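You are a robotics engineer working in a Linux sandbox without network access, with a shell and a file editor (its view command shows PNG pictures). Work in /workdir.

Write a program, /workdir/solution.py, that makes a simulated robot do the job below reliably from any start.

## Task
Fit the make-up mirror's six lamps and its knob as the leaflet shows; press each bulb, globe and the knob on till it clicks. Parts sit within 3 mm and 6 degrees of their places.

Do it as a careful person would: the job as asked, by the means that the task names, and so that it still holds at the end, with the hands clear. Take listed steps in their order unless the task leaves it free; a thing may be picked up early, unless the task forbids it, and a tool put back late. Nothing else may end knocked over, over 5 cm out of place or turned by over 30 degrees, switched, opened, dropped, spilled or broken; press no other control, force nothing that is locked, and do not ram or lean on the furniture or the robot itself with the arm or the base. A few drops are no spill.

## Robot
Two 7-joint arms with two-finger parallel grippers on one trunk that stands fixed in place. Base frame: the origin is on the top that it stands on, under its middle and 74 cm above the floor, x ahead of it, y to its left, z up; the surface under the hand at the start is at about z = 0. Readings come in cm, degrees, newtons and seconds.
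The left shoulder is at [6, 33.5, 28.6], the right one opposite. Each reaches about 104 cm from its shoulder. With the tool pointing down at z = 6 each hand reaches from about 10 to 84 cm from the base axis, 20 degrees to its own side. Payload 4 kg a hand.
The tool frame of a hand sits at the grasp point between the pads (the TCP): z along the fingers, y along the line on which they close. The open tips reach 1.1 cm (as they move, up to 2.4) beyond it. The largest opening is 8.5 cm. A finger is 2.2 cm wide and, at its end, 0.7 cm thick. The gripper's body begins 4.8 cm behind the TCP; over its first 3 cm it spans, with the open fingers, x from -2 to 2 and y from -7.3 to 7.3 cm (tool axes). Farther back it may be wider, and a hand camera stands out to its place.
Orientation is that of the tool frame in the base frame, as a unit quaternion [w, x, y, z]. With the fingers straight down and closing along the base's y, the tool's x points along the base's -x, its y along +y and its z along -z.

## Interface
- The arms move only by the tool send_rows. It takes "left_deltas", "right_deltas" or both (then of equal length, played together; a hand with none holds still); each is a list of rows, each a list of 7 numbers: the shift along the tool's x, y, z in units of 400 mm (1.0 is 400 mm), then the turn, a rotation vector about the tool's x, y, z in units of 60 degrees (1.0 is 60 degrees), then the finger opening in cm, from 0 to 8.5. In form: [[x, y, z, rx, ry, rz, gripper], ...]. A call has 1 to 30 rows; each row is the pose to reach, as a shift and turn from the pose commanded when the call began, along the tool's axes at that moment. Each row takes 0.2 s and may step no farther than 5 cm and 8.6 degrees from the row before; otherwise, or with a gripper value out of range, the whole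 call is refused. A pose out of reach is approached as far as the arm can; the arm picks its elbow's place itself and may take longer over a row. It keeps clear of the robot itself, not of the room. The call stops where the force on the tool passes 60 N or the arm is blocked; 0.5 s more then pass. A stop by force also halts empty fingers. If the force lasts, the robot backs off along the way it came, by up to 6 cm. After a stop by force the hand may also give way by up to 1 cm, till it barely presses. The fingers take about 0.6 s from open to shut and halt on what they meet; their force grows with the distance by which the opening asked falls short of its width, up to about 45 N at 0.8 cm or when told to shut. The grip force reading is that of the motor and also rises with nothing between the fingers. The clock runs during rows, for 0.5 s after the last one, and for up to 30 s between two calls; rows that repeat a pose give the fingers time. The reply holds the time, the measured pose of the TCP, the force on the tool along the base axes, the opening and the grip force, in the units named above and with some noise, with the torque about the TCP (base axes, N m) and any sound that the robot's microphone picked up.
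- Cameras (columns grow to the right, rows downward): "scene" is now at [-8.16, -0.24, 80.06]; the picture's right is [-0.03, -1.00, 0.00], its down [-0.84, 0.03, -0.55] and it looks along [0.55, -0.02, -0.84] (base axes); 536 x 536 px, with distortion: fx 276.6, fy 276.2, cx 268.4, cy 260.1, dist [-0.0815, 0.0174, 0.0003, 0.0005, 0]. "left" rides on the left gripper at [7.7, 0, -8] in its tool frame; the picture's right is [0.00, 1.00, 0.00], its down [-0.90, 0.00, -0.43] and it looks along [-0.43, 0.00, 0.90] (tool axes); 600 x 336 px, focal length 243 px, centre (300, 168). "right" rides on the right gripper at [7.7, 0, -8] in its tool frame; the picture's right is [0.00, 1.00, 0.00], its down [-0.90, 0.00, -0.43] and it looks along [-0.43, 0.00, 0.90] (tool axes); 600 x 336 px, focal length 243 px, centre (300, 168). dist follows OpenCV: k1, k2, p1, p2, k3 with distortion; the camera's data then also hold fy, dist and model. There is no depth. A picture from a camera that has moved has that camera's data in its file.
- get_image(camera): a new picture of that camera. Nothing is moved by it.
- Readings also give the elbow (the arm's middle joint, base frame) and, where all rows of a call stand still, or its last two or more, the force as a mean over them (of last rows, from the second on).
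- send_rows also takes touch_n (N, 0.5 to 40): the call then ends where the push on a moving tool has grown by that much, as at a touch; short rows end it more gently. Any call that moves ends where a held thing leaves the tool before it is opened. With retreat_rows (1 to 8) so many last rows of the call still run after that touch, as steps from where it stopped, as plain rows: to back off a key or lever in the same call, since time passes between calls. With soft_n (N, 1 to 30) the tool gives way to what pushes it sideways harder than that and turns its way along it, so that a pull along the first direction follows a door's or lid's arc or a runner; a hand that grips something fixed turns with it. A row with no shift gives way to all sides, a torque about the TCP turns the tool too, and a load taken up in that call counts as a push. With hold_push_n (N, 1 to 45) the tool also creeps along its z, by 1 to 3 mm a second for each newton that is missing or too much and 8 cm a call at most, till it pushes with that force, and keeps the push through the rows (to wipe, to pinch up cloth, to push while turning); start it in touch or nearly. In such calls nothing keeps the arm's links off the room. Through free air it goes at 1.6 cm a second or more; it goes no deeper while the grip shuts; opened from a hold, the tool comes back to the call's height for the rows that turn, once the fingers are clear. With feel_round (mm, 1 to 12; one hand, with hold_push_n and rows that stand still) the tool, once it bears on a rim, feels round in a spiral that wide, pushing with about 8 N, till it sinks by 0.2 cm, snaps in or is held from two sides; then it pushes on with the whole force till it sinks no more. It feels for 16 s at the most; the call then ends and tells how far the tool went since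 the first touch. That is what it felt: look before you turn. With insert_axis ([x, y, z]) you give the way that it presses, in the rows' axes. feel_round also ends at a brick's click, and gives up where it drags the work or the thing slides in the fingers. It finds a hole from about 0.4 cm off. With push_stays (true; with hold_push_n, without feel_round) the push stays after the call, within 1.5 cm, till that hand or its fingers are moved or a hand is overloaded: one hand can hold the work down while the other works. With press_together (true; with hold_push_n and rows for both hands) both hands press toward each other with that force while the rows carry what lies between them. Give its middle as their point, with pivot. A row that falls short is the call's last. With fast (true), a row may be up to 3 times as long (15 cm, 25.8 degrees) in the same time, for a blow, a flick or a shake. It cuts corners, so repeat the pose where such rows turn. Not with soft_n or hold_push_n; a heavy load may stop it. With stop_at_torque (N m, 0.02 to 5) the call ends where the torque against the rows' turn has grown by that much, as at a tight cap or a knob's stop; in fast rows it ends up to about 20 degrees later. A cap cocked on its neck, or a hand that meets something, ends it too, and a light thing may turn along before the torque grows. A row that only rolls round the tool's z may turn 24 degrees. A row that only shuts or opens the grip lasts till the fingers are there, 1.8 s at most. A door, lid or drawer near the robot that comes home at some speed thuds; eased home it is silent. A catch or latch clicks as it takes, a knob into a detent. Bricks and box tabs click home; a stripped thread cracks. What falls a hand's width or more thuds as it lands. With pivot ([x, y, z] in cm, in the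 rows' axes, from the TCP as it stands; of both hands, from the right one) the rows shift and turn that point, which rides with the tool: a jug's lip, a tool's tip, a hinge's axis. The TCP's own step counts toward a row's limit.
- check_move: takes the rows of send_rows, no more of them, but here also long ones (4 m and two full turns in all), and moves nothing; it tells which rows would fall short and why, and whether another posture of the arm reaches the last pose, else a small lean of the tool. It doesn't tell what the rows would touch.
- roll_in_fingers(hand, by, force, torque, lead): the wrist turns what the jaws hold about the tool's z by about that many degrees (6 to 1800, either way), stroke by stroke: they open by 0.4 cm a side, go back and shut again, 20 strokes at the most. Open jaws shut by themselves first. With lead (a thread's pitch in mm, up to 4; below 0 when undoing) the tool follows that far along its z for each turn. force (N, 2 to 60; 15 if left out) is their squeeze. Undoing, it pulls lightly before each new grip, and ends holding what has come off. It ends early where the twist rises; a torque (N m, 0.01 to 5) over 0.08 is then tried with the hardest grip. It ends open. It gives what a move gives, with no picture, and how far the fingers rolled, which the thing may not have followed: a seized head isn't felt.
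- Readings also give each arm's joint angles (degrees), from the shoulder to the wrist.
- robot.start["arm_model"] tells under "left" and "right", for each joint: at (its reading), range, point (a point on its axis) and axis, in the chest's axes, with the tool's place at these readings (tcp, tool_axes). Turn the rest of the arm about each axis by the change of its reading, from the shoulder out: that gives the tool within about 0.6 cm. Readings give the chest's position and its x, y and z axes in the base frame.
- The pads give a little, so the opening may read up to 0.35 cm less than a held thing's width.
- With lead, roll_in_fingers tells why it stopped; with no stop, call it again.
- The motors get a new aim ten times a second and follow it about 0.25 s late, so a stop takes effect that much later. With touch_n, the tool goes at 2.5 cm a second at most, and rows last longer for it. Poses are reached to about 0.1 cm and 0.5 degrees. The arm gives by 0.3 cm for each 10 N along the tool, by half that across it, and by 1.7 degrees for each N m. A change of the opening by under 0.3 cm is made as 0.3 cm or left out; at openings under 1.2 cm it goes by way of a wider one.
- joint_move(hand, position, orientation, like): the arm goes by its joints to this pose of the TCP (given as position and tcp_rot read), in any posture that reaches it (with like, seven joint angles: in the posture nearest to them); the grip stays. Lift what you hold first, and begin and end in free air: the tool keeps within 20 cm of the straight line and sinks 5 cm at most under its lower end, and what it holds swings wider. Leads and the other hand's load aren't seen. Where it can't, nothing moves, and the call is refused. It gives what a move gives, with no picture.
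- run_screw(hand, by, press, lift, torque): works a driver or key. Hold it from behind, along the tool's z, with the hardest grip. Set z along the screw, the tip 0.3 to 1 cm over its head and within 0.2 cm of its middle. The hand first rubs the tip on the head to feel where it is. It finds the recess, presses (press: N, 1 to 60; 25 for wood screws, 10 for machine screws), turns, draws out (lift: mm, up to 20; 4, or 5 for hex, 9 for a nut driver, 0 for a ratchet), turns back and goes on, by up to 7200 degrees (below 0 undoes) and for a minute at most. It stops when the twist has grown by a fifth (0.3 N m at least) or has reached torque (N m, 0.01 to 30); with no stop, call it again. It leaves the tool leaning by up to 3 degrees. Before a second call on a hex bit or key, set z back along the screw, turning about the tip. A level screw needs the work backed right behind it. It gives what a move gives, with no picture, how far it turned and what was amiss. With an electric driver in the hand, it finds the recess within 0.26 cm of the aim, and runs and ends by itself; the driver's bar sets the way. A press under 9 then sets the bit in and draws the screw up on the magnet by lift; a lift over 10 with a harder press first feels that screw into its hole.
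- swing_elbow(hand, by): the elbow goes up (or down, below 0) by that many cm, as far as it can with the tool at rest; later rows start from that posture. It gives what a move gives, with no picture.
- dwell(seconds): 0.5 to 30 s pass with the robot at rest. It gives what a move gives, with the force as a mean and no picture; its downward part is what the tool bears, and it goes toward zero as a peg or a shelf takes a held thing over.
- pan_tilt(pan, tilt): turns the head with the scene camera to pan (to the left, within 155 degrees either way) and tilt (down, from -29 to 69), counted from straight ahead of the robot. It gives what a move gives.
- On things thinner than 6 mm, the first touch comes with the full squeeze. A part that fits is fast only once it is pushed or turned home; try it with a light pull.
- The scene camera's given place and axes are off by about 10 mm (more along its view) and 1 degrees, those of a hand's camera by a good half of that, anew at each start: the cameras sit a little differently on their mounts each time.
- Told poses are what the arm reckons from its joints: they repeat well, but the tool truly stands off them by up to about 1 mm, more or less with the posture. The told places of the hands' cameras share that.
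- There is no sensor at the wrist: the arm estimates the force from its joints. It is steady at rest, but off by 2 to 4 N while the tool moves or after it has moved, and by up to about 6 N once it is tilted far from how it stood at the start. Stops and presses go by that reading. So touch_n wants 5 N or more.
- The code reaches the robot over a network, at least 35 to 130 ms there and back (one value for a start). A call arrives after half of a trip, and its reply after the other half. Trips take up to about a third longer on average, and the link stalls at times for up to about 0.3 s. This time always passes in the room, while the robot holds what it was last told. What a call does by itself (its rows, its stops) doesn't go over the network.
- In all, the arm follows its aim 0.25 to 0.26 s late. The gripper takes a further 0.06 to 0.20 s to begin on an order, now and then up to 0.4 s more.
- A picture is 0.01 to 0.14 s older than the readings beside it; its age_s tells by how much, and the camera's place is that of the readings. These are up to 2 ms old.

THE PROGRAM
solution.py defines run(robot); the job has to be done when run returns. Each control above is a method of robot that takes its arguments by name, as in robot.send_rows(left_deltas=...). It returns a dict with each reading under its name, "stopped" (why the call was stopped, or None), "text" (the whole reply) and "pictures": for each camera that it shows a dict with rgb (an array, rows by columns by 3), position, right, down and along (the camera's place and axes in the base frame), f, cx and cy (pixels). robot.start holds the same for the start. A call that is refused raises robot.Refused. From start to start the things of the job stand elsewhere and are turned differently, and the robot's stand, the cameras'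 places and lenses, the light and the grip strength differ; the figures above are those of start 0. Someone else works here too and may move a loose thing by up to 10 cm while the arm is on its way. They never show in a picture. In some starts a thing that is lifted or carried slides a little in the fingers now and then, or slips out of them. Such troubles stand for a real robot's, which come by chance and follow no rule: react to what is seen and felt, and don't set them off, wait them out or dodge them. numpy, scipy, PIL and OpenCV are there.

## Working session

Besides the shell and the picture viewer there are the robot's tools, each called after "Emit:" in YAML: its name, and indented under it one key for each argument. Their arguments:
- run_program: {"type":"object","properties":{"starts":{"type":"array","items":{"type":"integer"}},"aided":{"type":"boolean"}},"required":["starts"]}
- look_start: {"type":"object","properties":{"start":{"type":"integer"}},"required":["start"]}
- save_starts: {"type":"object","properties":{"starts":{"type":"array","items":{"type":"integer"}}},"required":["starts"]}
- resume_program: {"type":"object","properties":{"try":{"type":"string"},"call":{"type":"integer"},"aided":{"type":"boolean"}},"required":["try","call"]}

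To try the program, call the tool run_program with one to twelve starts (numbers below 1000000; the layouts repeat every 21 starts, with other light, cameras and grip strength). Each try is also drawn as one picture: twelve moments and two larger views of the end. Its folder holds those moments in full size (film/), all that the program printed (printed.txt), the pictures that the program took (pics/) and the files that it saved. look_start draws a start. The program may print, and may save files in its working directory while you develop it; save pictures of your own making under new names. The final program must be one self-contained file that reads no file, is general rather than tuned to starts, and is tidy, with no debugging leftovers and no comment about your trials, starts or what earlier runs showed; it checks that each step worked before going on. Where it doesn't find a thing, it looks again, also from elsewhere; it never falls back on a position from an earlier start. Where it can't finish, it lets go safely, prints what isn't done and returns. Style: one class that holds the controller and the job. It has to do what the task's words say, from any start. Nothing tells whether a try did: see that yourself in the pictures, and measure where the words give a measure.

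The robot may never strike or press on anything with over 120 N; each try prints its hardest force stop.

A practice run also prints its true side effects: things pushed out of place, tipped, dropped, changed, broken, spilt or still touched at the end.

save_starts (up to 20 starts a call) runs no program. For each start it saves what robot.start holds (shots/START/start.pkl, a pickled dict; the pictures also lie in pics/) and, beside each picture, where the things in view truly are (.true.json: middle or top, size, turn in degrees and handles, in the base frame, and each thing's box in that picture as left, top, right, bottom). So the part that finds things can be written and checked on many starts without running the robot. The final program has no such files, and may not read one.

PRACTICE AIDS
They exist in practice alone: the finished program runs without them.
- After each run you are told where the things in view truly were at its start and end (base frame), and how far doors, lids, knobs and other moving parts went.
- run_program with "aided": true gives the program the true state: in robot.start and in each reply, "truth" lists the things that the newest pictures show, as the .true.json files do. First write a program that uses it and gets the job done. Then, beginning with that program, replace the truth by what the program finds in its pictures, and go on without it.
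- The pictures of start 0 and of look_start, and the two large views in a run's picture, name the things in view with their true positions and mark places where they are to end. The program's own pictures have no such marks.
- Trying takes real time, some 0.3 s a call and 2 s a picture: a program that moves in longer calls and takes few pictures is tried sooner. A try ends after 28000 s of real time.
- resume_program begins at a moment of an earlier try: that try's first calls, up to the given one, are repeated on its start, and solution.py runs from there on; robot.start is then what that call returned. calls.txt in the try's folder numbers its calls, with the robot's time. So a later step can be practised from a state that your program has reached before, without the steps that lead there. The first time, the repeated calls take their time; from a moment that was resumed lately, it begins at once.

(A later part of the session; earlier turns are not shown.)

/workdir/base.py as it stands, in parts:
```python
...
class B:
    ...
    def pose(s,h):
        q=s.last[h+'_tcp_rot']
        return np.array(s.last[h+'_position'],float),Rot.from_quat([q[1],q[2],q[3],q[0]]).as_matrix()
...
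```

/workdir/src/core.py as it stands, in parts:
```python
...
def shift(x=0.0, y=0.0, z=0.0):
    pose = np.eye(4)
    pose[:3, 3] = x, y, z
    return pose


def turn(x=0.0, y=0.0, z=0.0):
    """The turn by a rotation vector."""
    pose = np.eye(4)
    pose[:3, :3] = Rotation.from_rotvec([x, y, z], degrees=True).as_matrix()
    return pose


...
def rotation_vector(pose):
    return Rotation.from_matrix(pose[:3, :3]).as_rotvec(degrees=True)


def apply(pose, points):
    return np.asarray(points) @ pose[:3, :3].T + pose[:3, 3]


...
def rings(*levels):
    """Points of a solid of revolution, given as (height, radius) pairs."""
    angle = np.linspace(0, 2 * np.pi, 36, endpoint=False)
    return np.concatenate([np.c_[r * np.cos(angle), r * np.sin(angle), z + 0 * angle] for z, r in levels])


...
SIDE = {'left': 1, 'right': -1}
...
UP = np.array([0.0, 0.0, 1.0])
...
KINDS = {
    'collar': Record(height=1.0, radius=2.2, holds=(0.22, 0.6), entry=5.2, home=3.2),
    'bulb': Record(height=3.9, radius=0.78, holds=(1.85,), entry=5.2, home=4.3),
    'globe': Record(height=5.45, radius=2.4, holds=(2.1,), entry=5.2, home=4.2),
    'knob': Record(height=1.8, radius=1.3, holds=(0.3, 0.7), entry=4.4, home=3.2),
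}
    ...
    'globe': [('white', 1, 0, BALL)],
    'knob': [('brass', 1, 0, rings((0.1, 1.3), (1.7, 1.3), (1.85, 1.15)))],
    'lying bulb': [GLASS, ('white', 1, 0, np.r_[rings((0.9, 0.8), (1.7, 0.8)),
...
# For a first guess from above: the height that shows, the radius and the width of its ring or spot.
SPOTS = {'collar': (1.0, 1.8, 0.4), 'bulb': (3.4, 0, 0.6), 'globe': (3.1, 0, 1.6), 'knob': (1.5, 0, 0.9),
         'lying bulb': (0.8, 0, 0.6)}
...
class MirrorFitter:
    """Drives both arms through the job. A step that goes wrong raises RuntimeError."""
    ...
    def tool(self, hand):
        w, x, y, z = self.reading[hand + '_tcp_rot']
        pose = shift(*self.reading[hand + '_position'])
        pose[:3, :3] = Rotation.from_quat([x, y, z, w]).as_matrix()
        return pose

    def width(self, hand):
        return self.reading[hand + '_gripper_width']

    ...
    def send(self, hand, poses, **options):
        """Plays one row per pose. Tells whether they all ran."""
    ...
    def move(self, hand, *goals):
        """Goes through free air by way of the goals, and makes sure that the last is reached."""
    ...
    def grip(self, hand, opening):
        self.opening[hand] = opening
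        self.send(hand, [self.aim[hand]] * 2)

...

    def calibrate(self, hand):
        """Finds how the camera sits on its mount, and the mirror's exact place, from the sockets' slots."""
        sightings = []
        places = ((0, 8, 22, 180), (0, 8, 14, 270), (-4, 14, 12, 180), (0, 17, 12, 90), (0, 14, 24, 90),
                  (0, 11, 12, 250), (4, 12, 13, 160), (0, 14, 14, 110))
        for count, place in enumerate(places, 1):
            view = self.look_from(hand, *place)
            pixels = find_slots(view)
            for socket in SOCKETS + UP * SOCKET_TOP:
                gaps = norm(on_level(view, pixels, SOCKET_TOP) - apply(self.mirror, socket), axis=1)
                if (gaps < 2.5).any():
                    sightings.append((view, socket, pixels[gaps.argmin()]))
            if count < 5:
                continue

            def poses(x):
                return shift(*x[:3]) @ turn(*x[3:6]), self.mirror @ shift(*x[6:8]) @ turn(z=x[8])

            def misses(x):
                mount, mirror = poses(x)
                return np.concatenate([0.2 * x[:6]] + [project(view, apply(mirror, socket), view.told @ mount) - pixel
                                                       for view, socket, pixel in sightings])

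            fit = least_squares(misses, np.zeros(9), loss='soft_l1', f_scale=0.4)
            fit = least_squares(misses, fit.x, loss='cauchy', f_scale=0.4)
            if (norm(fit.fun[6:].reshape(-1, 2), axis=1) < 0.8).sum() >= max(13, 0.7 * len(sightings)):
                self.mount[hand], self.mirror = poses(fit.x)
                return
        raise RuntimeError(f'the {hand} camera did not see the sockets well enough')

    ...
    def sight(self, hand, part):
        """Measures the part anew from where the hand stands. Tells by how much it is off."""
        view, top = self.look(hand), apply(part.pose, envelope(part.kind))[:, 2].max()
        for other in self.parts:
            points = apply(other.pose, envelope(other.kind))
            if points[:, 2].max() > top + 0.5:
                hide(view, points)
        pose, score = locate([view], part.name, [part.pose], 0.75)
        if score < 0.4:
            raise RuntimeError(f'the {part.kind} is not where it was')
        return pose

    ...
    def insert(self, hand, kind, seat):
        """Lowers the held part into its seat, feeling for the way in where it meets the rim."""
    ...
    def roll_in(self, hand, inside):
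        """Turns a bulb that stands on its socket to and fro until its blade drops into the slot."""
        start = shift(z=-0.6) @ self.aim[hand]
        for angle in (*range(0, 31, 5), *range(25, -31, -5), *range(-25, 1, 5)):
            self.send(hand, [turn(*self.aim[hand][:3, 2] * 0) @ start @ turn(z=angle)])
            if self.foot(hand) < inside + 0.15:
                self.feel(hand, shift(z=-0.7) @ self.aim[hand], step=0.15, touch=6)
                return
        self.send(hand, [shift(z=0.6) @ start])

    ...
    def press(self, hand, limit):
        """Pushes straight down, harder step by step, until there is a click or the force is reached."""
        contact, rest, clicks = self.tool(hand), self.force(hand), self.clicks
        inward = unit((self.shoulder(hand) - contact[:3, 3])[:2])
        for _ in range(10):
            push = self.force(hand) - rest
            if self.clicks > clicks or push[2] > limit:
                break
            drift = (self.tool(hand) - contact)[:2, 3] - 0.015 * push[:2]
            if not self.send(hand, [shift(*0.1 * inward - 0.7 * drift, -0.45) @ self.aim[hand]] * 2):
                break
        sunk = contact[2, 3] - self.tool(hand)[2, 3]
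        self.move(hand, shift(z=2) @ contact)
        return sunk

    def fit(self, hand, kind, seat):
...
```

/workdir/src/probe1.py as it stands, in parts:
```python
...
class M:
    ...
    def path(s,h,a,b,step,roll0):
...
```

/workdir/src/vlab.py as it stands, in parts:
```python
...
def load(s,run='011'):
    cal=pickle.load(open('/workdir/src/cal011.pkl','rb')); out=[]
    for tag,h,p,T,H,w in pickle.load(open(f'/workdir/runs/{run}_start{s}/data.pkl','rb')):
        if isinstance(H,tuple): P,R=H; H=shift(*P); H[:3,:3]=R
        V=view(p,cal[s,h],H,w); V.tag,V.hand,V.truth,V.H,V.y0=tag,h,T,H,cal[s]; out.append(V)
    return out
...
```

```bash
cd /workdir && cat src/offl.py /tmp/t2.py lg.sh; ls runs
```

```text
import sys,pickle,time; sys.path.insert(0,'/workdir/src')
from core import *
import core
np.set_printoptions(precision=2,suppress=True,linewidth=200)
class Fake:
    Refused=ValueError
    def __init__(s,st): s.start=st
    def get_image(s,camera): return {'pictures':{camera:s.pic}}
def mkview(m,h,p,H,w):
    if isinstance(H,tuple): P,R=H; H=shift(*P); H[:3,:3]=R
    q=Rotation.from_matrix(H[:3,:3]).as_quat()
    m.reading=dict(m.reading); m.reading[h+'_position']=H[:3,3]; m.reading[h+'_tcp_rot']=[q[3],*q[:3]]; m.reading[h+'_gripper_width']=w
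    m.robot.pic=p; return m.look(h)
def desc(p):
    c=apply(p.pose,UP*KINDS[p.kind].height/2)
    return '%s(%.1f,%.1f,%.1f)%.2f'%(p.name,*c,p.score)
import sys; sys.path.insert(0,'/workdir/src')
from offl import *
cal=pickle.load(open('src/cal011.pkl','rb'))
for s in (1,2,3,5,7):
    m=MirrorFitter(Fake(pickle.load(open(f'shots/{s}/start.pkl','rb'))))
    D=pickle.load(open(f'runs/011_start{s}/data.pkl','rb'))
    v=[mkview(m,h,p,H,w) for tag,h,p,T,H,w in D[1:2]]
    pose,_=locate(v,'mirror',[shift(47)@turn(z=a) for a in(-12,0,12)],18,gap=1.5); pose,sc=locate(v,'mirror',[pose],3,gap=1.5); print(s,'mirror',pose[:2,3],rotation_vector(pose),sc)
    m.mirror=shift(47,cal[s]); m.park=lambda h:None
    for hand in SIDE:
        m.mount[hand]=cal[s,hand]
        L=[e for e in D if e[1]==hand and e[0]=='survey']+[e for e in D if e[1]==hand and e[0]=='cal'][:1]
        it=iter(L); m.look_from=lambda h,*a:(lambda e:mkview(m,h,e[2],e[4],e[5]))(next(it))
        t=time.time(); m.survey(hand); print('  ',hand,'%.1fs'%(time.time()-t),'tray',m.trays[hand][:2,3],'leaf',m.leaflet[hand] is not None and (m.leaflet[hand][:2,3]+[0,5*SIDE[hand]],rotation_vector(m.leaflet[hand])[2].round(1)))
    print('  ',len(m.parts),' '.join(desc(p) for p in sorted(m.parts,key=lambda p:p.name)))
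    for p in m.parts:
        h='left' if p.pose[1,3]>cal[s] else 'right'
        if h=='right' and p.name!='lying bulb': continue
        keep=m.parts; m.parts=[q for q in keep if list(KINDS).index(q.kind)>=list(KINDS).index(p.kind)]
        t=time.time(); g=m.plan_grasp(h,p,'blade'); st=''
        if g is None: g=m.plan_grasp(h,p,'body'); st='BODY'
        if g: 
            room=distance(apply(g.pose,hand_points(g.opening)),m.obstacles(but=p)).min()
            if room<.55 or st or g.pose[2,2]>-.99: print('     ',desc(p),st,'room %.2f open %.1f z %.2f tilt %.0f'%(room,g.opening,g.pose[2,3],np.degrees(np.arccos(-g.pose[2,2]))),np.round(m.posture(h,g.pose)),'%.1fs'%(time.time()-t))
        else: print('     ',desc(p),'NONE')
        m.parts=keep
#!/bin/bash
sed "s/the force on the tool changed by as much as was asked; the commanded pose now lies on the row's line, as far along as the tool got/TOUCH/" $1/log.txt
002_start1
004_start0
005_start0
006_start0
007_start0
008_start0
009_start0
010_start0
011_start1
011_start2
011_start3
011_start4
011_start5
011_start7
012_start17
012_start2
012_start4
013_start2
```

View /workdir/start0/pics/000_scene.png

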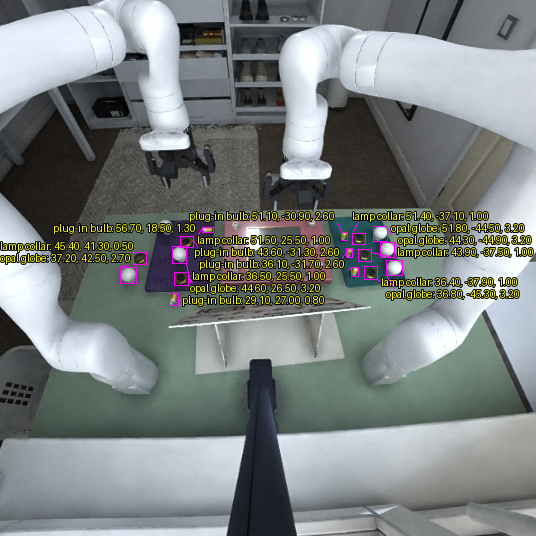

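```bash
cd /workdir && cat > /tmp/t3.py <<'EOF'
import sys; sys.path.insert(0,'/workdir/src'); sys.path.insert(0,'/workdir')
from offl import *
import json,glob
cal=pickle.load(open('src/cal011.pkl','rb'))
for s in range(21):
    T=json.load(open(glob.glob(f'shots/{s}/pics/*scene*.true.json')[0]))
    if s==0: print(type(T), (T if isinstance(T,list) else list(T.items()))[:3])
    L=T if isinstance(T,list) else T.get('things',T)
    print(s,[ (t) for t in L if 'knob' in str(t.get('name'))])
ims=[]
for s in (1,2,3,5,7):
    D=pickle.load(open(f'runs/011_start{s}/data.pkl','rb'))
    print(s,[(e[0],e[1]) for e in D])
EOF
python3 /tmp/t3.py | cut -c1-400
```

```text
<class 'dict'> [('time_s', 0.0), ('things', [{'name': 'lamp collar', 'centre': [36.4, -37.9, 1.0], 'size': [4.4, 4.4, 1.0], 'yaw': 93.0, 'tilt': 0, 'foot_top_z': [0.5, 1.5], 'box': [364, 266, 377, 279]}, {'name': 'lamp collar', 'centre': [43.9, -37.5, 1.0], 'size': [4.4, 4.4, 1.0], 'yaw': 93.0, 'tilt': 0, 'foot_top_z': [0.5, 1.5], 'box': [358, 249, 371, 261]}, {'name': 'lamp collar', 'centre': [51
0 []
1 []
2 []
3 []
4 []
5 []
6 []
7 []
8 []
9 []
10 []
11 []
12 []
13 []
14 []
15 []
16 []
17 []
18 []
19 []
20 []
1 [('cal', 'left'), ('cal', 'left'), ('cal', 'left'), ('cal', 'left'), ('cal', 'left'), ('survey', 'left'), ('survey', 'left'), ('survey', 'left'), ('cal', 'right'), ('cal', 'right'), ('cal', 'right'), ('cal', 'right'), ('cal', 'right'), ('survey', 'right'), ('survey', 'right'), ('survey', 'right'), ('hover', 'right'), ('at', 'right'), ('grip', 'right'), ('held', 'right'), ('hover', 'right'), ('at
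2 [('cal', 'left'), ('cal', 'left'), ('cal', 'left'), ('cal', 'left'), ('cal', 'left'), ('survey', 'left'), ('survey', 'left'), ('survey', 'left'), ('cal', 'right'), ('cal', 'right'), ('cal', 'right'), ('cal', 'right'), ('cal', 'right'), ('survey', 'right'), ('survey', 'right'), ('survey', 'right'), ('hover', 'right'), ('at', 'right'), ('grip', 'right'), ('held', 'right'), ('hover', 'right'), ('at
3 [('cal', 'left'), ('cal', 'left'), ('cal', 'left'), ('cal', 'left'), ('cal', 'left'), ('survey', 'left'), ('survey', 'left'), ('survey', 'left'), ('cal', 'right'), ('cal', 'right'), ('cal', 'right'), ('cal', 'right'), ('cal', 'right'), ('survey', 'right'), ('survey', 'right'), ('survey', 'right'), ('hover', 'right'), ('at', 'right'), ('grip', 'right'), ('held', 'right'), ('hover', 'right'), ('at
5 [('cal', 'left'), ('cal', 'left'), ('cal', 'left'), ('cal', 'left'), ('cal', 'left'), ('survey', 'left'), ('survey', 'left'), ('survey', 'left'), ('cal', 'right'), ('cal', 'right'), ('cal', 'right'), ('cal', 'right'), ('cal', 'right'), ('survey', 'right'), ('survey', 'right'), ('survey', 'right'), ('hover', 'right'), ('at', 'right'), ('grip', 'right'), ('held', 'right'), ('hover', 'right'), ('at
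7 [('cal', 'left'), ('cal', 'left'), ('cal', 'left'), ('cal', 'left'), ('cal', 'left'), ('survey', 'left'), ('survey', 'left'), ('survey', 'left'), ('cal', 'right'), ('cal', 'right'), ('cal', 'right'), ('cal', 'right'), ('cal', 'right'), ('survey', 'right'), ('survey', 'right'), ('survey', 'right'), ('hover', 'right'), ('at', 'right'), ('grip', 'right'), ('held', 'right'), ('hover', 'right'), ('at
```

```bash
cd /workdir && cat > /tmp/t3.py <<'EOF'
import sys; sys.path.insert(0,'/workdir/src'); sys.path.insert(0,'/workdir')
from offl import *
import json,glob
from PIL import Image
for s in range(21):
    for f in glob.glob(f'shots/{s}/pics/*.true.json'):
        T=json.load(open(f))
        k=[t for t in T['things'] if 'knob' in t['name']]
        if k: print(s,f[-20:],k[0])
rows=[]
for s in (1,2,3,5,7):
    D=pickle.load(open(f'runs/011_start{s}/data.pkl','rb'))
    L=[e for e in D if e[1]=='left' and e[0]=='survey']
    for e in L:
        k=[t for t in e[3] if 'knob' in t['name']]
        if k: print(s,k[0])
    rows.append(np.concatenate([e[2]['rgb'] for e in L[:3]],1))
Image.fromarray(np.concatenate(rows,0)).save('v/knob1.png')
EOF
python3 /tmp/t3.py | cut -c1-300
```

```text
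2 {'name': 'dimmer knob', 'centre': [58.9, 29.6, 1.4], 'size': [2.6, 2.6, 1.8], 'yaw': -146.0, 'tilt': 0, 'foot_top_z': [0.5, 2.3]}
3 {'name': 'dimmer knob', 'centre': [57.5, 35.3, 1.4], 'size': [2.6, 2.6, 1.8], 'yaw': 100.0, 'tilt': 0, 'foot_top_z': [0.5, 2.3]}
5 {'name': 'dimmer knob', 'centre': [50.0, 44.4, 0.9], 'size': [2.6, 2.6, 1.8], 'yaw': -148.0, 'tilt': 0, 'foot_top_z': [0.0, 1.8]}
5 {'name': 'dimmer knob', 'centre': [50.0, 44.4, 0.9], 'size': [2.6, 2.6, 1.8], 'yaw': -148.0, 'tilt': 0, 'foot_top_z': [0.0, 1.8]}
5 {'name': 'dimmer knob', 'centre': [50.0, 44.4, 0.9], 'size': [2.6, 2.6, 1.8], 'yaw': -148.0, 'tilt': 0, 'foot_top_z': [0.0, 1.8]}
7 {'name': 'dimmer knob', 'centre': [55.2, 27.8, 1.4], 'size': [2.6, 2.6, 1.8], 'yaw': 104.0, 'tilt': 0, 'foot_top_z': [0.5, 2.3]}
```

View /workdir/v/knob1.png

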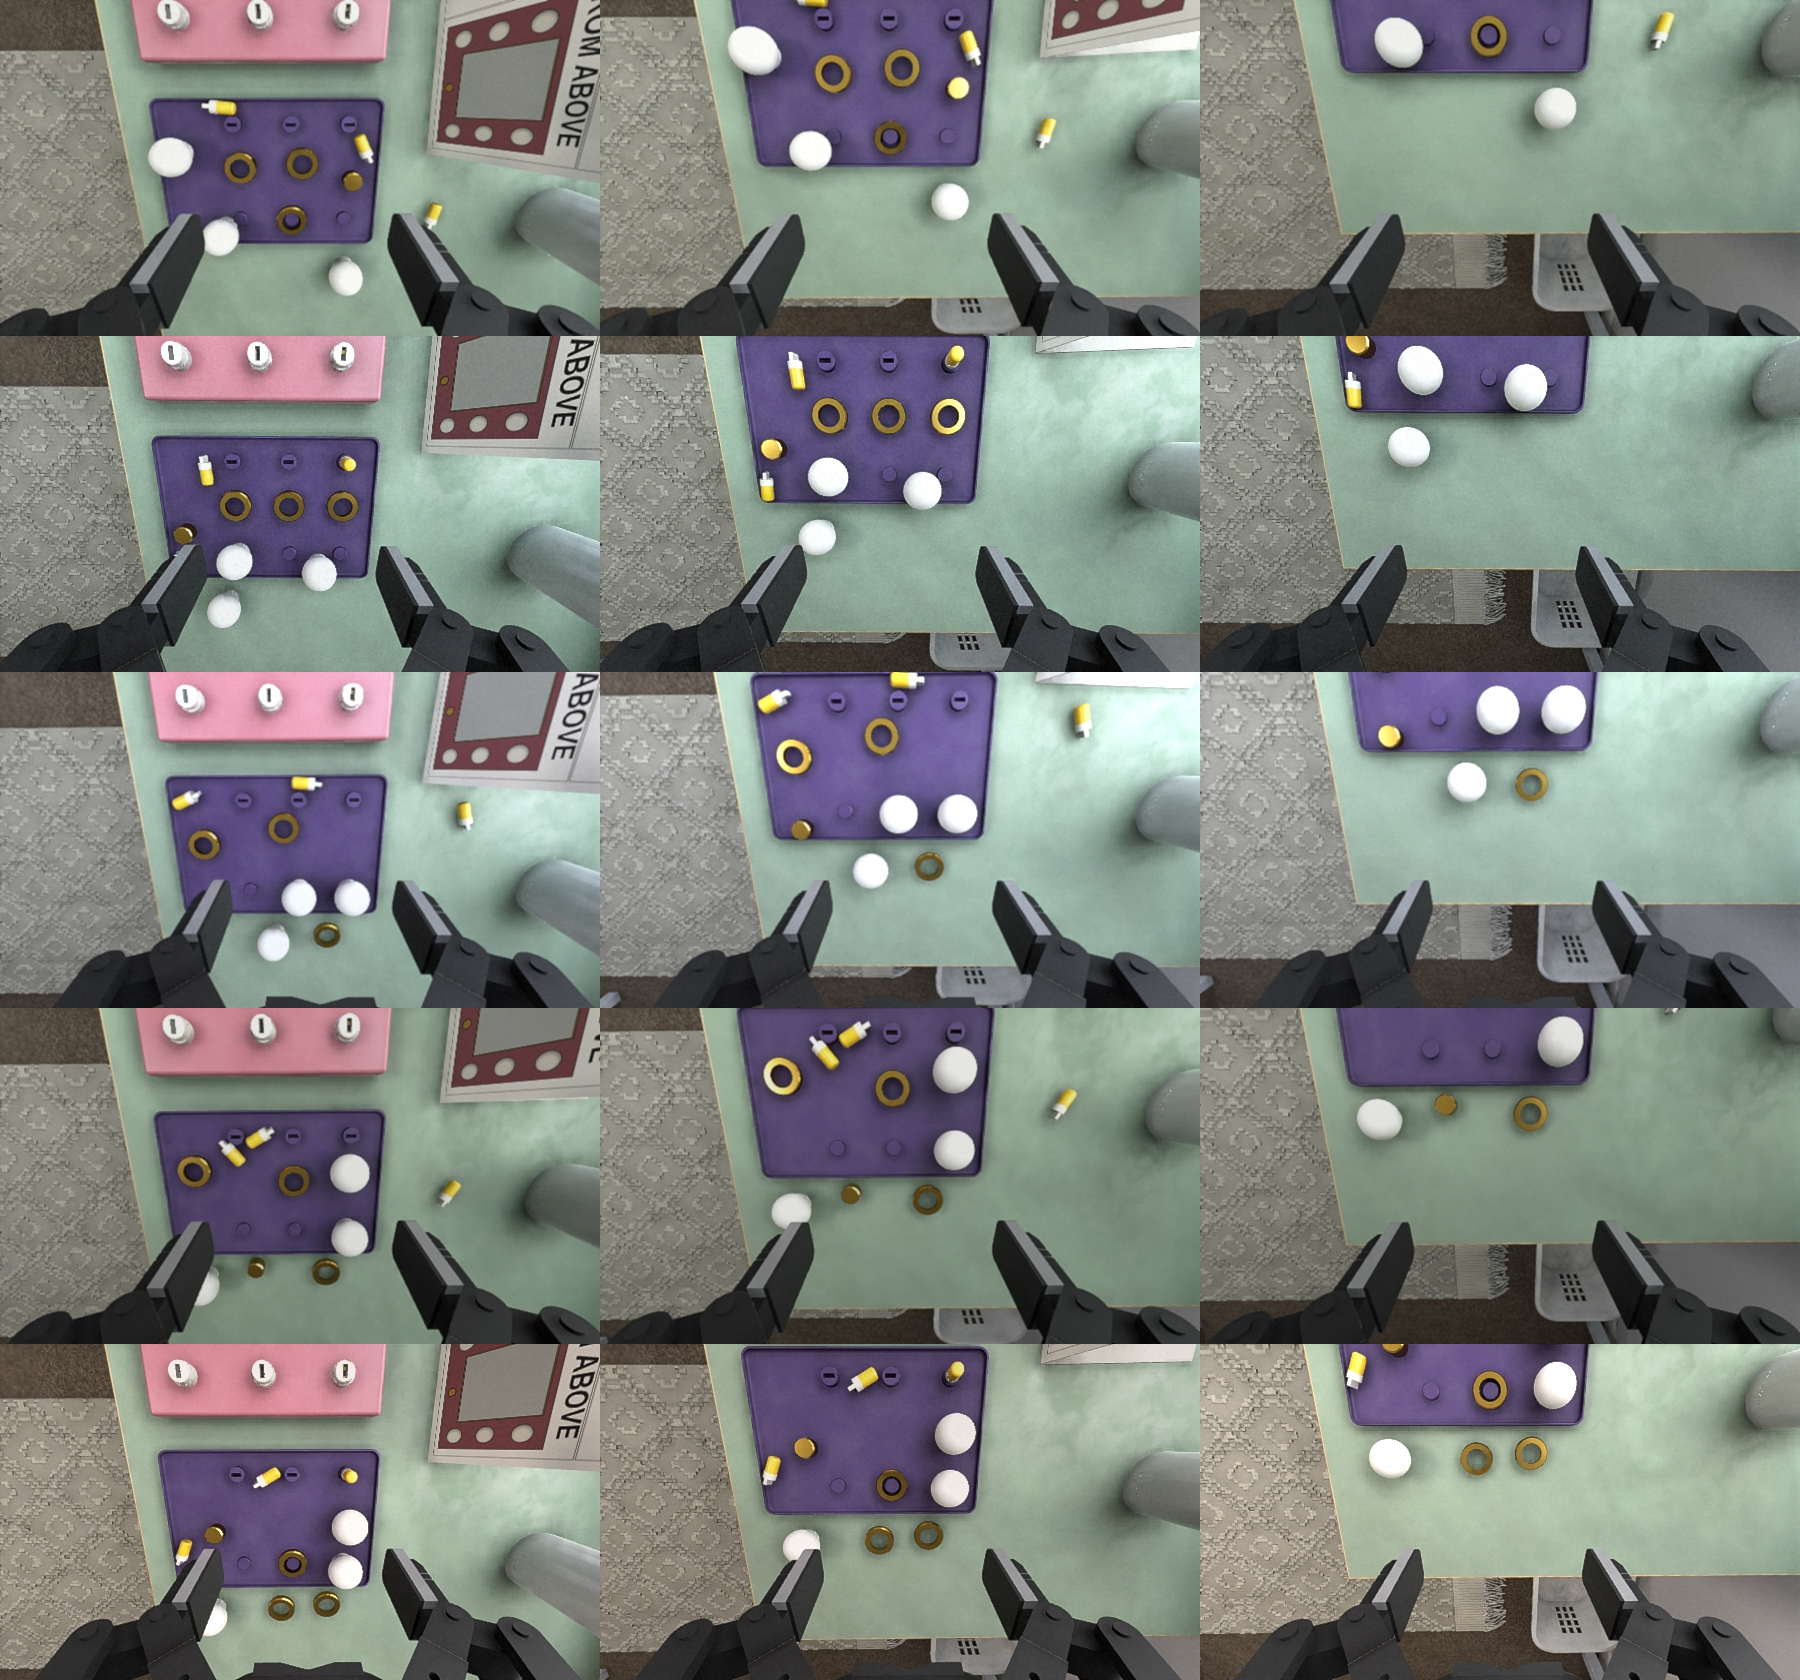

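```bash
cd /workdir && python3 - <<'EOF'
import re
s=open('src/core.py').read()
s=s.replace("""    'knob': [('brass', 1, 0, rings((0.1, 1.3), (1.7, 1.3), (1.85, 1.15)))],""","""    'knob': [('brass', 1, 1.6, rings((1.65, 1.3), (1.8, 1.15)))],""")
s=s.replace("'knob': (1.5, 0, 0.9)","'knob': (1.8, 0, 0.9)")
open('src/core.py','w').write(s)
EOF
python3 /tmp/t2.py | grep -v '^      ' | cut -c1-700
```

```text
1 mirror [47.47 -5.65] [0.   0.   0.16] 0.7988816261291504
   left 1.4s tray [47.01 26.55] leaf (array([25.64, 23.63]), np.float64(1.7))
   right 1.1s tray [ 47.01 -38.48] leaf (array([ 27.1 , -18.71]), np.float64(3.8))
   19 bulb(36.5,-31.3,2.5)0.97 bulb(51.5,-31.3,2.5)0.96 bulb(44.0,-31.3,2.5)1.00 collar(42.5,24.6,1.0)0.87 collar(50.9,25.2,1.0)0.86 collar(44.0,33.1,1.0)0.83 collar(44.0,-37.5,1.0)0.96 collar(51.5,-37.5,1.0)0.95 collar(36.4,-37.5,1.0)0.61 globe(53.6,34.4,3.2)0.90 globe(36.1,41.3,2.7)0.89 globe(58.8,23.1,3.2)0.88 globe(43.9,-44.9,3.2)0.92 globe(51.4,-44.9,3.2)0.91 globe(36.4,-44.9,3.2)0.91 knob(35.7,26.9,1.4)0.68 lying bulb(34.3,22.5,1.3)0.89 lying bulb(52.9,17.2,1.3)0.77 lying bulb(23.6,32.6,0.8)0.74
2 mirror [46.96 -5.36] [ 0.    0.   -0.75] 0.8036923313412572
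   left 1.4s tray [47.06 26.52] leaf (array([26.41, 18.28]), np.float64(1.2))
   right 1.3s tray [ 47.01 -38.5 ] leaf (array([ 27.69, -24.2 ]), np.float64(3.9))
   19 bulb(36.6,19.3,2.5)0.96 bulb(51.5,-31.3,2.5)0.96 bulb(44.0,-31.3,2.5)0.97 bulb(36.5,-31.3,2.5)0.91 collar(51.6,25.5,1.0)0.91 collar(44.1,25.5,1.0)0.89 collar(36.6,25.5,1.0)0.87 collar(44.0,-37.5,1.0)0.96 collar(51.5,-37.5,1.0)0.95 collar(36.5,-37.5,1.0)0.71 globe(39.7,34.6,3.2)0.92 globe(53.7,41.2,2.7)0.89 globe(51.5,32.9,3.2)0.92 globe(43.9,-44.9,3.2)0.93 globe(51.4,-44.9,3.2)0.92 globe(36.4,-44.9,3.2)0.90 knob(59.0,29.7,1.4)0.88 lying bulb(55.1,20.5,1.3)0.86 lying bulb(60.7,34.7,1.3)0.75
3 mirror [46.63 -6.57] [ 0.    0.   -0.38] 0.9543176130814985
   left 1.3s tray [46.99 26.49] leaf (array([27.  , 17.37]), np.float64(-3.3))
   right 1.2s tray [ 47.   -38.49] leaf (array([ 25.41, -25.08]), np.float64(-1.8))
   19 bulb(51.5,-31.3,2.5)1.00 bulb(44.0,-31.3,2.5)1.00 bulb(36.5,-31.3,2.5)0.95 collar(46.1,23.3,1.0)0.85 collar(39.5,41.3,0.5)0.82 collar(57.6,25.7,1.0)0.76 collar(51.5,-37.5,1.0)0.97 collar(44.0,-37.5,1.0)0.96 collar(36.5,-37.5,1.0)0.83 globe(43.9,32.9,3.2)0.91 globe(36.5,32.9,3.2)0.91 globe(47.9,40.8,2.7)0.86 globe(43.9,-44.9,3.2)0.93 globe(51.4,-44.9,3.2)0.92 globe(36.4,-44.9,3.2)0.92 knob(57.4,35.3,1.4)0.80 lying bulb(42.9,17.1,1.3)0.90 lying bulb(59.1,19.1,1.3)0.81 lying bulb(20.8,21.6,0.8)0.69
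5 mirror [47.05 -0.73] [0.  0.  0.4] 0.8330251693725585
   left 1.2s tray [46.9  31.53] leaf (array([24.84, 20.5 ]), np.float64(1.0))
   right 1.0s tray [ 46.91 -33.6 ] leaf (array([ 25.94, -22.14]), np.float64(2.0))
   19 bulb(36.4,-26.3,2.5)0.98 bulb(51.5,-26.5,2.5)0.99 bulb(43.9,-26.4,2.5)1.00 collar(43.9,30.5,1.0)0.89 collar(39.1,45.5,0.5)0.88 collar(57.5,29.0,1.0)0.73 collar(51.4,-32.7,1.0)0.96 collar(43.9,-32.6,1.0)0.95 collar(36.3,-32.5,1.0)0.65 globe(36.8,28.8,3.2)0.93 globe(36.4,37.9,3.2)0.91 globe(57.5,46.0,2.7)0.87 globe(43.7,-40.0,3.2)0.93 globe(51.2,-40.1,3.2)0.93 globe(36.2,-39.9,3.2)0.91 knob(49.9,44.3,0.9)0.94 lying bulb(48.2,24.4,1.3)0.87 lying bulb(52.1,26.4,1.3)0.84 lying bulb(22.1,32.6,0.8)0.80
7 mirror [46.63 -5.44] [0.   0.   0.02] 0.8767045877747617
   left 1.3s tray [47.01 26.52] leaf (array([25.11, 17.84]), np.float64(-0.7))
   right 1.1s tray [ 47.68 -39.03] leaf (array([ 25.78, -24.53]), np.float64(3.1))
   19 bulb(36.5,19.3,2.5)0.94 bulb(52.2,-31.8,2.5)1.00 bulb(44.7,-31.8,2.5)1.00 collar(46.0,41.3,0.5)0.88 collar(38.6,40.6,0.5)0.89 collar(44.1,32.9,1.0)0.86 collar(44.7,-38.0,1.0)0.97 collar(52.1,-38.0,1.0)0.96 collar(37.1,-38.0,1.0)0.72 globe(36.5,32.9,3.2)0.89 globe(36.2,26.2,3.2)0.90 globe(56.6,41.1,2.7)0.82 globe(44.6,-45.4,3.2)0.92 globe(52.1,-45.4,3.2)0.91 globe(37.1,-45.4,3.2)0.91 knob(55.2,27.8,1.4)0.81 lying bulb(47.4,19.9,1.3)0.85 lying bulb(60.3,30.8,1.3)0.75 lying bulb(29.2,-45.2,0.8)0.67/tmp/t2.py:24: RuntimeWarning: invalid value encountered in arccos
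  if room<.55 or st or g.pose[2,2]>-.99: print('     ',desc(p),st,'room %.2f open %.1f z %.2f tilt %.0f'%(room,g.opening,g.pose[2,3],np.degrees(np.arccos(-g.pose[2,2]))),np.round(m.posture(h,g.pose)),'%.1fs'%(time.time()-t))
```

```bash
cd /workdir && ls runs/012_start2 runs/012_start2/pics | head -50; head -20 runs/012_start2/calls.txt; cat runs/012_start2/pics/$(ls runs/012_start2/pics | grep json | sed -n 8p) | head -c 1500; df -h /workdir | tail -1; sed -n 1,60p src/probe1.py
```

```text
runs/012_start2:
calls.txt
data.pkl
film
film.png
log.txt
pics
printed.txt
solution.py

runs/012_start2/pics:
000_left.json
000_left.png
000_right.json
000_right.png
000_scene.json
000_scene.png
005_left.json
005_left.png
007_left.json
007_left.png
009_left.json
009_left.png
012_left.json
012_left.png
014_left.json
014_left.png
016_left.json
016_left.png
021_left.json
021_left.png
025_right.json
025_right.png
027_right.json
027_right.png
028_left.json
028_left.png
030_right.json
030_right.png
031_left.json
031_left.png
032_scene.json
032_scene.png
034_right.json
034_right.png
036_right.json
036_right.png
043_right.json
043_right.png
046_right.json
1 3.0 s send_rows
2 5.9 s send_rows
3 7.1 s send_rows
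4 7.1 s get_image
5 8.5 s send_rows
6 8.6 s get_image
7 9.8 s send_rows
8 9.8 s get_image
9 11.0 s send_rows
10 11.0 s get_image
11 13.0 s send_rows
12 13.1 s get_image
13 14.4 s send_rows
14 14.5 s get_image
15 15.8 s send_rows
16 20.3 s send_rows
17 22.3 s send_rows
18 22.4 s get_image
19 25.1 s send_rows
20 29.3 s send_rows
{"position": [56.72, 10.74, 11.32], "right": [-0.9847, -0.174, 0.0031], "down": [-0.1558, 0.889, 0.4305], "along": [-0.0777, 0.4235, -0.9025], "f": 242.8, "cx": 300.0, "cy": 168.0, "age_s": 0.051}/dev/vda        252G  1.8G   80G   3% /
import numpy as np, cv2, pickle
from numpy.linalg import inv, norm
from scipy.spatial.transform import Rotation
np.set_printoptions(precision=2,suppress=True,linewidth=200)
SIDE={'left':1,'right':-1}; OTHER={'left':'right','right':'left'}
UP=np.array([0,0,1.])
def shift(x=0,y=0,z=0):
    T=np.eye(4); T[:3,3]=x,y,z; return T
def turn(x=0,y=0,z=0):
    T=np.eye(4); T[:3,:3]=Rotation.from_rotvec([x,y,z],degrees=True).as_matrix(); return T
def unit(v): return v/norm(v)
def rotvec(T): return Rotation.from_matrix(T[:3,:3]).as_rotvec(degrees=True)
def wrap(a): return (a+180)%360-180
DOWN=turn(y=180)
def tips(w): return np.interp(w,[0,1.6,4.4,6.5,8.5],[2.38,2.42,2.17,1.75,1.06])
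LOG=open('log.txt','w')
def log(*a): print(*a,file=LOG,flush=True)
class M:
    def __init__(s,robot):
        s.robot=robot; s.reading=robot.start; s.aim={h:s.tool(h) for h in SIDE}; s.opening={h:8.5 for h in SIDE}; s.data=[]
    def tool(s,h):
        w,x,y,z=s.reading[h+'_tcp_rot']; T=shift(*s.reading[h+'_position']); T[:3,:3]=Rotation.from_quat([x,y,z,w]).as_matrix(); return T
    def posture(s,h,T):
        m=s.robot.start['arm_model'][h]; P=np.array(m['point'])
        upper,fore,hand=norm(P[3]-P[1]),norm(P[5]-P[3]),norm(m['tcp']-P[5])
        span=T[:3,3]-hand*T[:3,2]-P[1]-s.robot.start['chest position']
        d=norm(span); u=span/d; along=(upper**2-fore**2+d*d)/(2*d)
        f=unit(span-u*along-unit(UP-u*u[2])*np.sqrt(max(upper**2-along**2,0)))
        hinge=np.cross(f,T[:3,2])
        roll=np.degrees(np.arctan2(hinge@T[:3,0],hinge@T[:3,1]))
        return d,np.degrees(np.arccos(f@T[:3,2])),roll
    def roll(s,h,T):
        # about tool z, 0 at the middle of the joint's range
        m=s.robot.start['arm_model'][h]; A=np.array(m['tool_axes']); a6=np.array(m['axis'][5]); sg=np.sign(np.array(m['axis'][6])@A[2])
        r0=np.degrees(np.arctan2(a6@A[0],a6@A[1]))
        return wrap(s.posture(h,T)[2]-r0+sg*m['at'][6]), sg
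    def path(s,h,a,b,step,roll0):
        axis=np.cross(a[:3,2],b[:3,2]); ang=np.degrees(np.arctan2(norm(axis),a[:3,2]@b[:3,2])); swing=axis*ang/max(norm(axis),1e-9)
        twist=rotvec(inv(turn(*swing)@a)@b)[2]
        roll1=s.roll(h,b)[0]
        twist+=360*round((roll1-roll0-twist)/360)
        n=int(max(1,np.ceil(norm(b[:3,3]-a[:3,3])/step),np.ceil((abs(twist)+ang)/8)))
        out=[]
        for t in np.arange(1,n+1)/n:
            T=turn(*swing*t)@a@turn(z=twist*t); T[:3,3]=a[:3,3]+t*(b[:3,3]-a[:3,3]); out.append(T)
        return out,roll1
    def send(s,h,poses,**k):
        rows=[]
        for T in poses:
            D=inv(s.aim[h])@T; rows.append([*map(float,D[:3,3]/40),*map(float,rotvec(D)/60),float(s.opening[h])])
        s.reading=s.robot.send_rows(**{h+'_deltas':rows},**k)
        s.aim[h]=poses[-1]; T=s.tool(h)
        say=' | '.join(l for l in s.reading['text'].split('\n') if not l.startswith(('left_','right_','chest','head','t:','left joints','right joints')))
        log('%.1f'%s.reading['t'],h,'to',poses[-1][:3,3],'err',T[:3,3]-poses[-1][:3,3],rotvec(T@inv(poses[-1])),'F',s.reading[h+'_wrist_force'],'w',s.reading[h+'_gripper_width'],s.reading[h+'_gripper_force'],'j',np.round(s.reading[h+'_joint angles']).astype(int),'pred',np.round(s.posture(h,T)[:2]),round(s.roll(h,T)[0]),k,say)
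        if s.reading['stopped'] or 'hold_push_n' in k:
            s.aim[h]=s.aim[h].copy(); s.aim[h][2,3]=T[2,3]
        return not s.reading['stopped']
    def move(s,h,*goals,opening=None,step=4.,**k):
        if opening is not None: s.opening[h]=opening
        for again in range(2):
```

```bash
cd /workdir && python3 - <<'EOF'
s=open('src/core.py').read()
s=s.replace("self.send(hand, [turn(*self.aim[hand][:3, 2] * 0) @ start @ turn(z=angle)])","self.send(hand, [start @ turn(z=angle)])")
s=s.replace("""        sunk = contact[2, 3] - self.tool(hand)[2, 3]
        self.move(hand, shift(z=2) @ contact)
        return sunk
""","""        self.move(hand, shift(z=2) @ contact)
""")
s=s.replace('"""Measures the part anew from where the hand stands. Tells by how much it is off."""','"""The part\'s pose, measured anew from where the hand stands."""')
open('src/core.py','w').write(s)
EOF
cat > src/dev.py <<'EOF'


# ================================================================ development wrapper
import pickle, time, traceback, functools
np.set_printoptions(precision=2, suppress=True, linewidth=250)
_LOG = open('log.txt', 'w')
_DATA = []
def log(*a): print(*a, file=_LOG, flush=True)
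def _mid(kind, pose): return apply(pose, UP * KINDS[kind].height / 2)
def _desc(p): return '%s(%.1f,%.1f,%.1f)%.2f' % (p.name, *_mid(p.kind, p.pose), p.score)
def _true(reply, kind, c):
    L = [t for t in (reply.get('truth') or []) if kind in t['name']]
    if not L: return ''
    t = min(L, key=lambda t: norm(np.array(t['centre']) - c))
    return 'TRUE-est %s tilt %s yaw %s' % (np.array(t['centre']) - c, t.get('tilt'), t.get('yaw'))
class _Robot:
    def __init__(s, robot):
        s.r = robot; s.start = robot.start; s.Refused = robot.Refused; s.n = 0; s.m = None; s.last = robot.start; s.pics = 0
    def __getattr__(s, name):
        def call(**k):
            s.n += 1
            try: r = getattr(s.r, name)(**k)
            except s.Refused as e:
                log('#%d REFUSED' % s.n, name, e); raise
            s.last = r
            say = ' | '.join(l for l in r.get('text', '').split('\n') if l and not l.startswith(('left_', 'right_', 'chest', 'head', 't:', 'left joints', 'right joints', 'truth')))
            say = say.replace("the force on the tool changed by as much as was asked; the commanded pose now lies on the row's line, as far along as the tool got", 'TOUCH')[:300]
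            if name == 'get_image':
                s.pics += 1; h = k['camera']; m = s.m
                if h in SIDE:
                    p = dict(r['pictures'][h]); p.pop('rgb'); part = m.held[h]
                    _DATA.append(dict(n=s.n, k=s.pics, hand=h, pic=p, tool=m.tool(h), width=m.width(h), mount=m.mount[h].copy(), truth=r.get('truth'), stack=list(_STACK),
                                      held=part and (part.kind, part.grip.copy()), mirror=m.mirror))
                    log('  #%d pic %d' % (s.n, s.pics), h, *(('HELD', part.kind, 'tool x', m.tool(h)[:3, 0], _true(r, part.kind, _mid(part.kind, m.tool(h) @ part.grip))) if part else ()))
            else:
                h = k.get('hand') or ('left' if 'left_deltas' in k else 'right')
                w, x, y, z = r[h + '_tcp_rot']; R = Rotation.from_quat([x, y, z, w])
                e = ''
                if name == 'send_rows':
                    row = np.array(k[h + '_deltas'][-1]); G = s.m.aim[h] @ shift(*row[:3] * 40) @ turn(*row[3:6] * 60)
                    e = 'n%d err %s %s' % (len(k[h + '_deltas']), np.array(r[h + '_position']) - G[:3, 3], np.round((R * Rotation.from_matrix(G[:3, :3]).inv()).as_rotvec(degrees=True), 1))
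                log('  #%d %.1f' % (s.n, r['t']), name if name != 'send_rows' else '', h[0], np.array(r[h + '_position']), e, 'F', np.round(r[h + '_wrist_force']).astype(int), 'w', r[h + '_gripper_width'],
                    'j', np.round(r[h + '_joint angles']).astype(int)[[2, 5, 6]], {a: b for a, b in k.items() if 'deltas' not in a} or '', say)
            return r
        return call
_STACK = []
def _trace(name):
    f = getattr(MirrorFitter, name)
    @functools.wraps(f)
    def g(self, *a, **k):
        def show(x):
            if isinstance(x, Record): return _desc(x) if hasattr(x, 'kind') else 'grasp(%s open %.1f tilt %.0f)' % (x.pose[:3, 3], x.opening, np.degrees(np.arccos(min(1, -x.pose[2, 2])))) if hasattr(x, 'opening') else ''
            if isinstance(x, np.ndarray): return str(x[:3, 3] if x.shape == (4, 4) else x)
            if isinstance(x, tuple): return ' '.join(map(show, x))
            return '%.2f' % x if isinstance(x, float) else str(x)
        log('>' * (len(_STACK) + 1), name, *map(show, a)); _STACK.append(name)
        try: r = f(self, *a, **k)
        except Exception as e:
            log('!!', name, repr(e)); raise
        finally: _STACK.pop()
        if name == 'survey': log('   parts', len(self.parts), *map(_desc, self.parts), '\n   trays', *[show(t) for t in self.trays.values()], 'leaflet', *[show(t) for t in self.leaflet.values()])
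        elif name == 'calibrate': log('   mount', self.mount[a[0]][:3, 3], rotation_vector(self.mount[a[0]]), 'mirror', self.mirror[:2, 3], rotation_vector(self.mirror)[2].round(2))
        elif name == 'sight': log('   = moved', (r - a[1].pose)[:2, 3], 'turned %.1f' % norm(rotation_vector(r @ inv(a[1].pose))), _true(self.robot.last, a[1].kind, _mid(a[1].kind, r)))
        elif r is not None: log('   =', name, show(r))
        return r
    setattr(MirrorFitter, name, g)
for _n in TRACED:
    if hasattr(MirrorFitter, _n): _trace(_n)
def run(robot):
    global print
    real = print
    def print(*a, **k):
        if 'file' in k: return real(*a, **k)
        real('PRINT', *a, file=_LOG, flush=True); real(*a)
    r = _Robot(robot); m = r.m = MirrorFitter(r)
    try: m.run()
    except Exception:
        log(traceback.format_exc()); real(traceback.format_exc()[-400:])
    pickle.dump(_DATA, open('data.pkl', 'wb'))
    real('t', r.last['t'], 'calls', r.n, 'clicks', m.clicks)
EOF
cat > mk.sh <<'EOF'
#!/bin/bash
cd /workdir
{ cat src/core.py; echo; echo "TRACED = 'find_mirror calibrate survey sight pick set_down hand_over seat_offset line_up insert roll_in touch_top press fit recover in_hand verify regrip'.split()"; cat src/dev.py; } > solution.py
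python3 -c "import ast;ast.parse(open('solution.py').read())" && echo built
EOF
chmod +x mk.sh; ./mk.sh
```

```text
built
```

Emit:
run_program:
  starts: [2]
  aided: true

```text
start 2: the program crashed; ended at 543 s after 381 calls; force stops 0; side effects: none; picture: runs/014_start2/film.png
truly, at the start (base frame, cm): lamp collar middle [36.5, -37.5, 1.0], turned 90.0 degrees; lamp collar middle [44.0, -37.5, 1.0], turned 90.0 degrees; lamp collar middle [51.5, -37.5, 1.0], turned 90.0 degrees; lamp collar middle [36.5, 25.5, 1.0], turned 90.0 degrees; lamp collar middle [44.0, 25.5, 1.0], turned 90.0 degrees; lamp collar middle [51.5, 25.5, 1.0], turned 90.0 degrees; plug-in bulb middle [36.5, -31.3, 2.6], turned 180.0 degrees; opal globe middle [36.5, -44.9, 3.2], turned 90.0 degrees; plug-in bulb middle [44.0, -31.3, 2.6], turned 180.0 degrees; opal globe middle [44.0, -44.9, 3.2], turned 90.0 degrees; plug-in bulb middle [51.5, -31.3, 2.6], turned 180.0 degrees; opal globe middle [51.5, -44.9, 3.2], turned 90.0 degrees; plug-in bulb middle [36.5, 19.3, 2.6], turned 180.0 degrees; opal globe middle [39.7, 34.6, 3.2], turned 74.0 degrees; plug-in bulb middle [55.1, 20.5, 1.3], turned 10.0 degrees; opal globe middle [53.8, 41.3, 2.7], turned -89.0 degrees
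truly, at the end (base frame, cm): lamp collar middle [37.9, -19.7, 3.7], turned 120.0 degrees; lamp collar middle [47.0, -19.7, 3.7], turned 121.0 degrees; lamp collar middle [56.0, -19.7, 3.7], turned 105.0 degrees; lamp collar middle [37.9, 7.7, 3.7], turned 60.0 degrees; lamp collar middle [47.0, 7.7, 3.7], turned 75.0 degrees; lamp collar middle [52.8, 14.9, 2.1], turned 162.0 degrees; plug-in bulb middle [38.0, -19.7, 6.3], turned -90.0 degrees; opal globe middle [36.5, -44.9, 3.2], turned 90.0 degrees; plug-in bulb middle [47.0, -19.7, 6.3], turned -90.0 degrees; opal globe middle [44.0, -44.9, 3.2], turned 90.0 degrees; plug-in bulb middle [56.0, -19.7, 6.3], turned -90.0 degrees; opal globe middle [51.5, -44.9, 3.2], turned 90.0 degrees; plug-in bulb middle [38.0, 7.7, 6.3], turned -90.0 degrees; opal globe middle [39.7, 34.6, 3.2], turned 74.0 degrees; plug-in bulb middle [47.0, 7.7, 6.3], turned 90.0 degrees; opal globe middle [53.8, 41.3, 2.7], turned -89.0 degrees
trying again: the collar slipped out of the left hand
olution.py", line 900, in next_move
    self.pick(hand, part, grasp)
    ~~~~~~~~~^^^^^^^^^^^^^^^^^^^
  File "solution.py", line 1024, in g
    try: r = f(self, *a, **k)
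             ~^^^^^^^^^^^^^^^
  File "solution.py", line 691, in pick
    self.parts.remove(part)
    ~~~~~~~~~~~~~~~~~^^^^^^
ValueError: The truth value of an array with more than one element is ambiguous. Use a.any() or a.all()

Traceback (most recent call last):
  File "solution.py", line 1047, in run
    real('t', r.last['t'], 'calls', r.n, 'clicks', m.clicks)
              ~~~~~~^^^^^
KeyError: 't'
```

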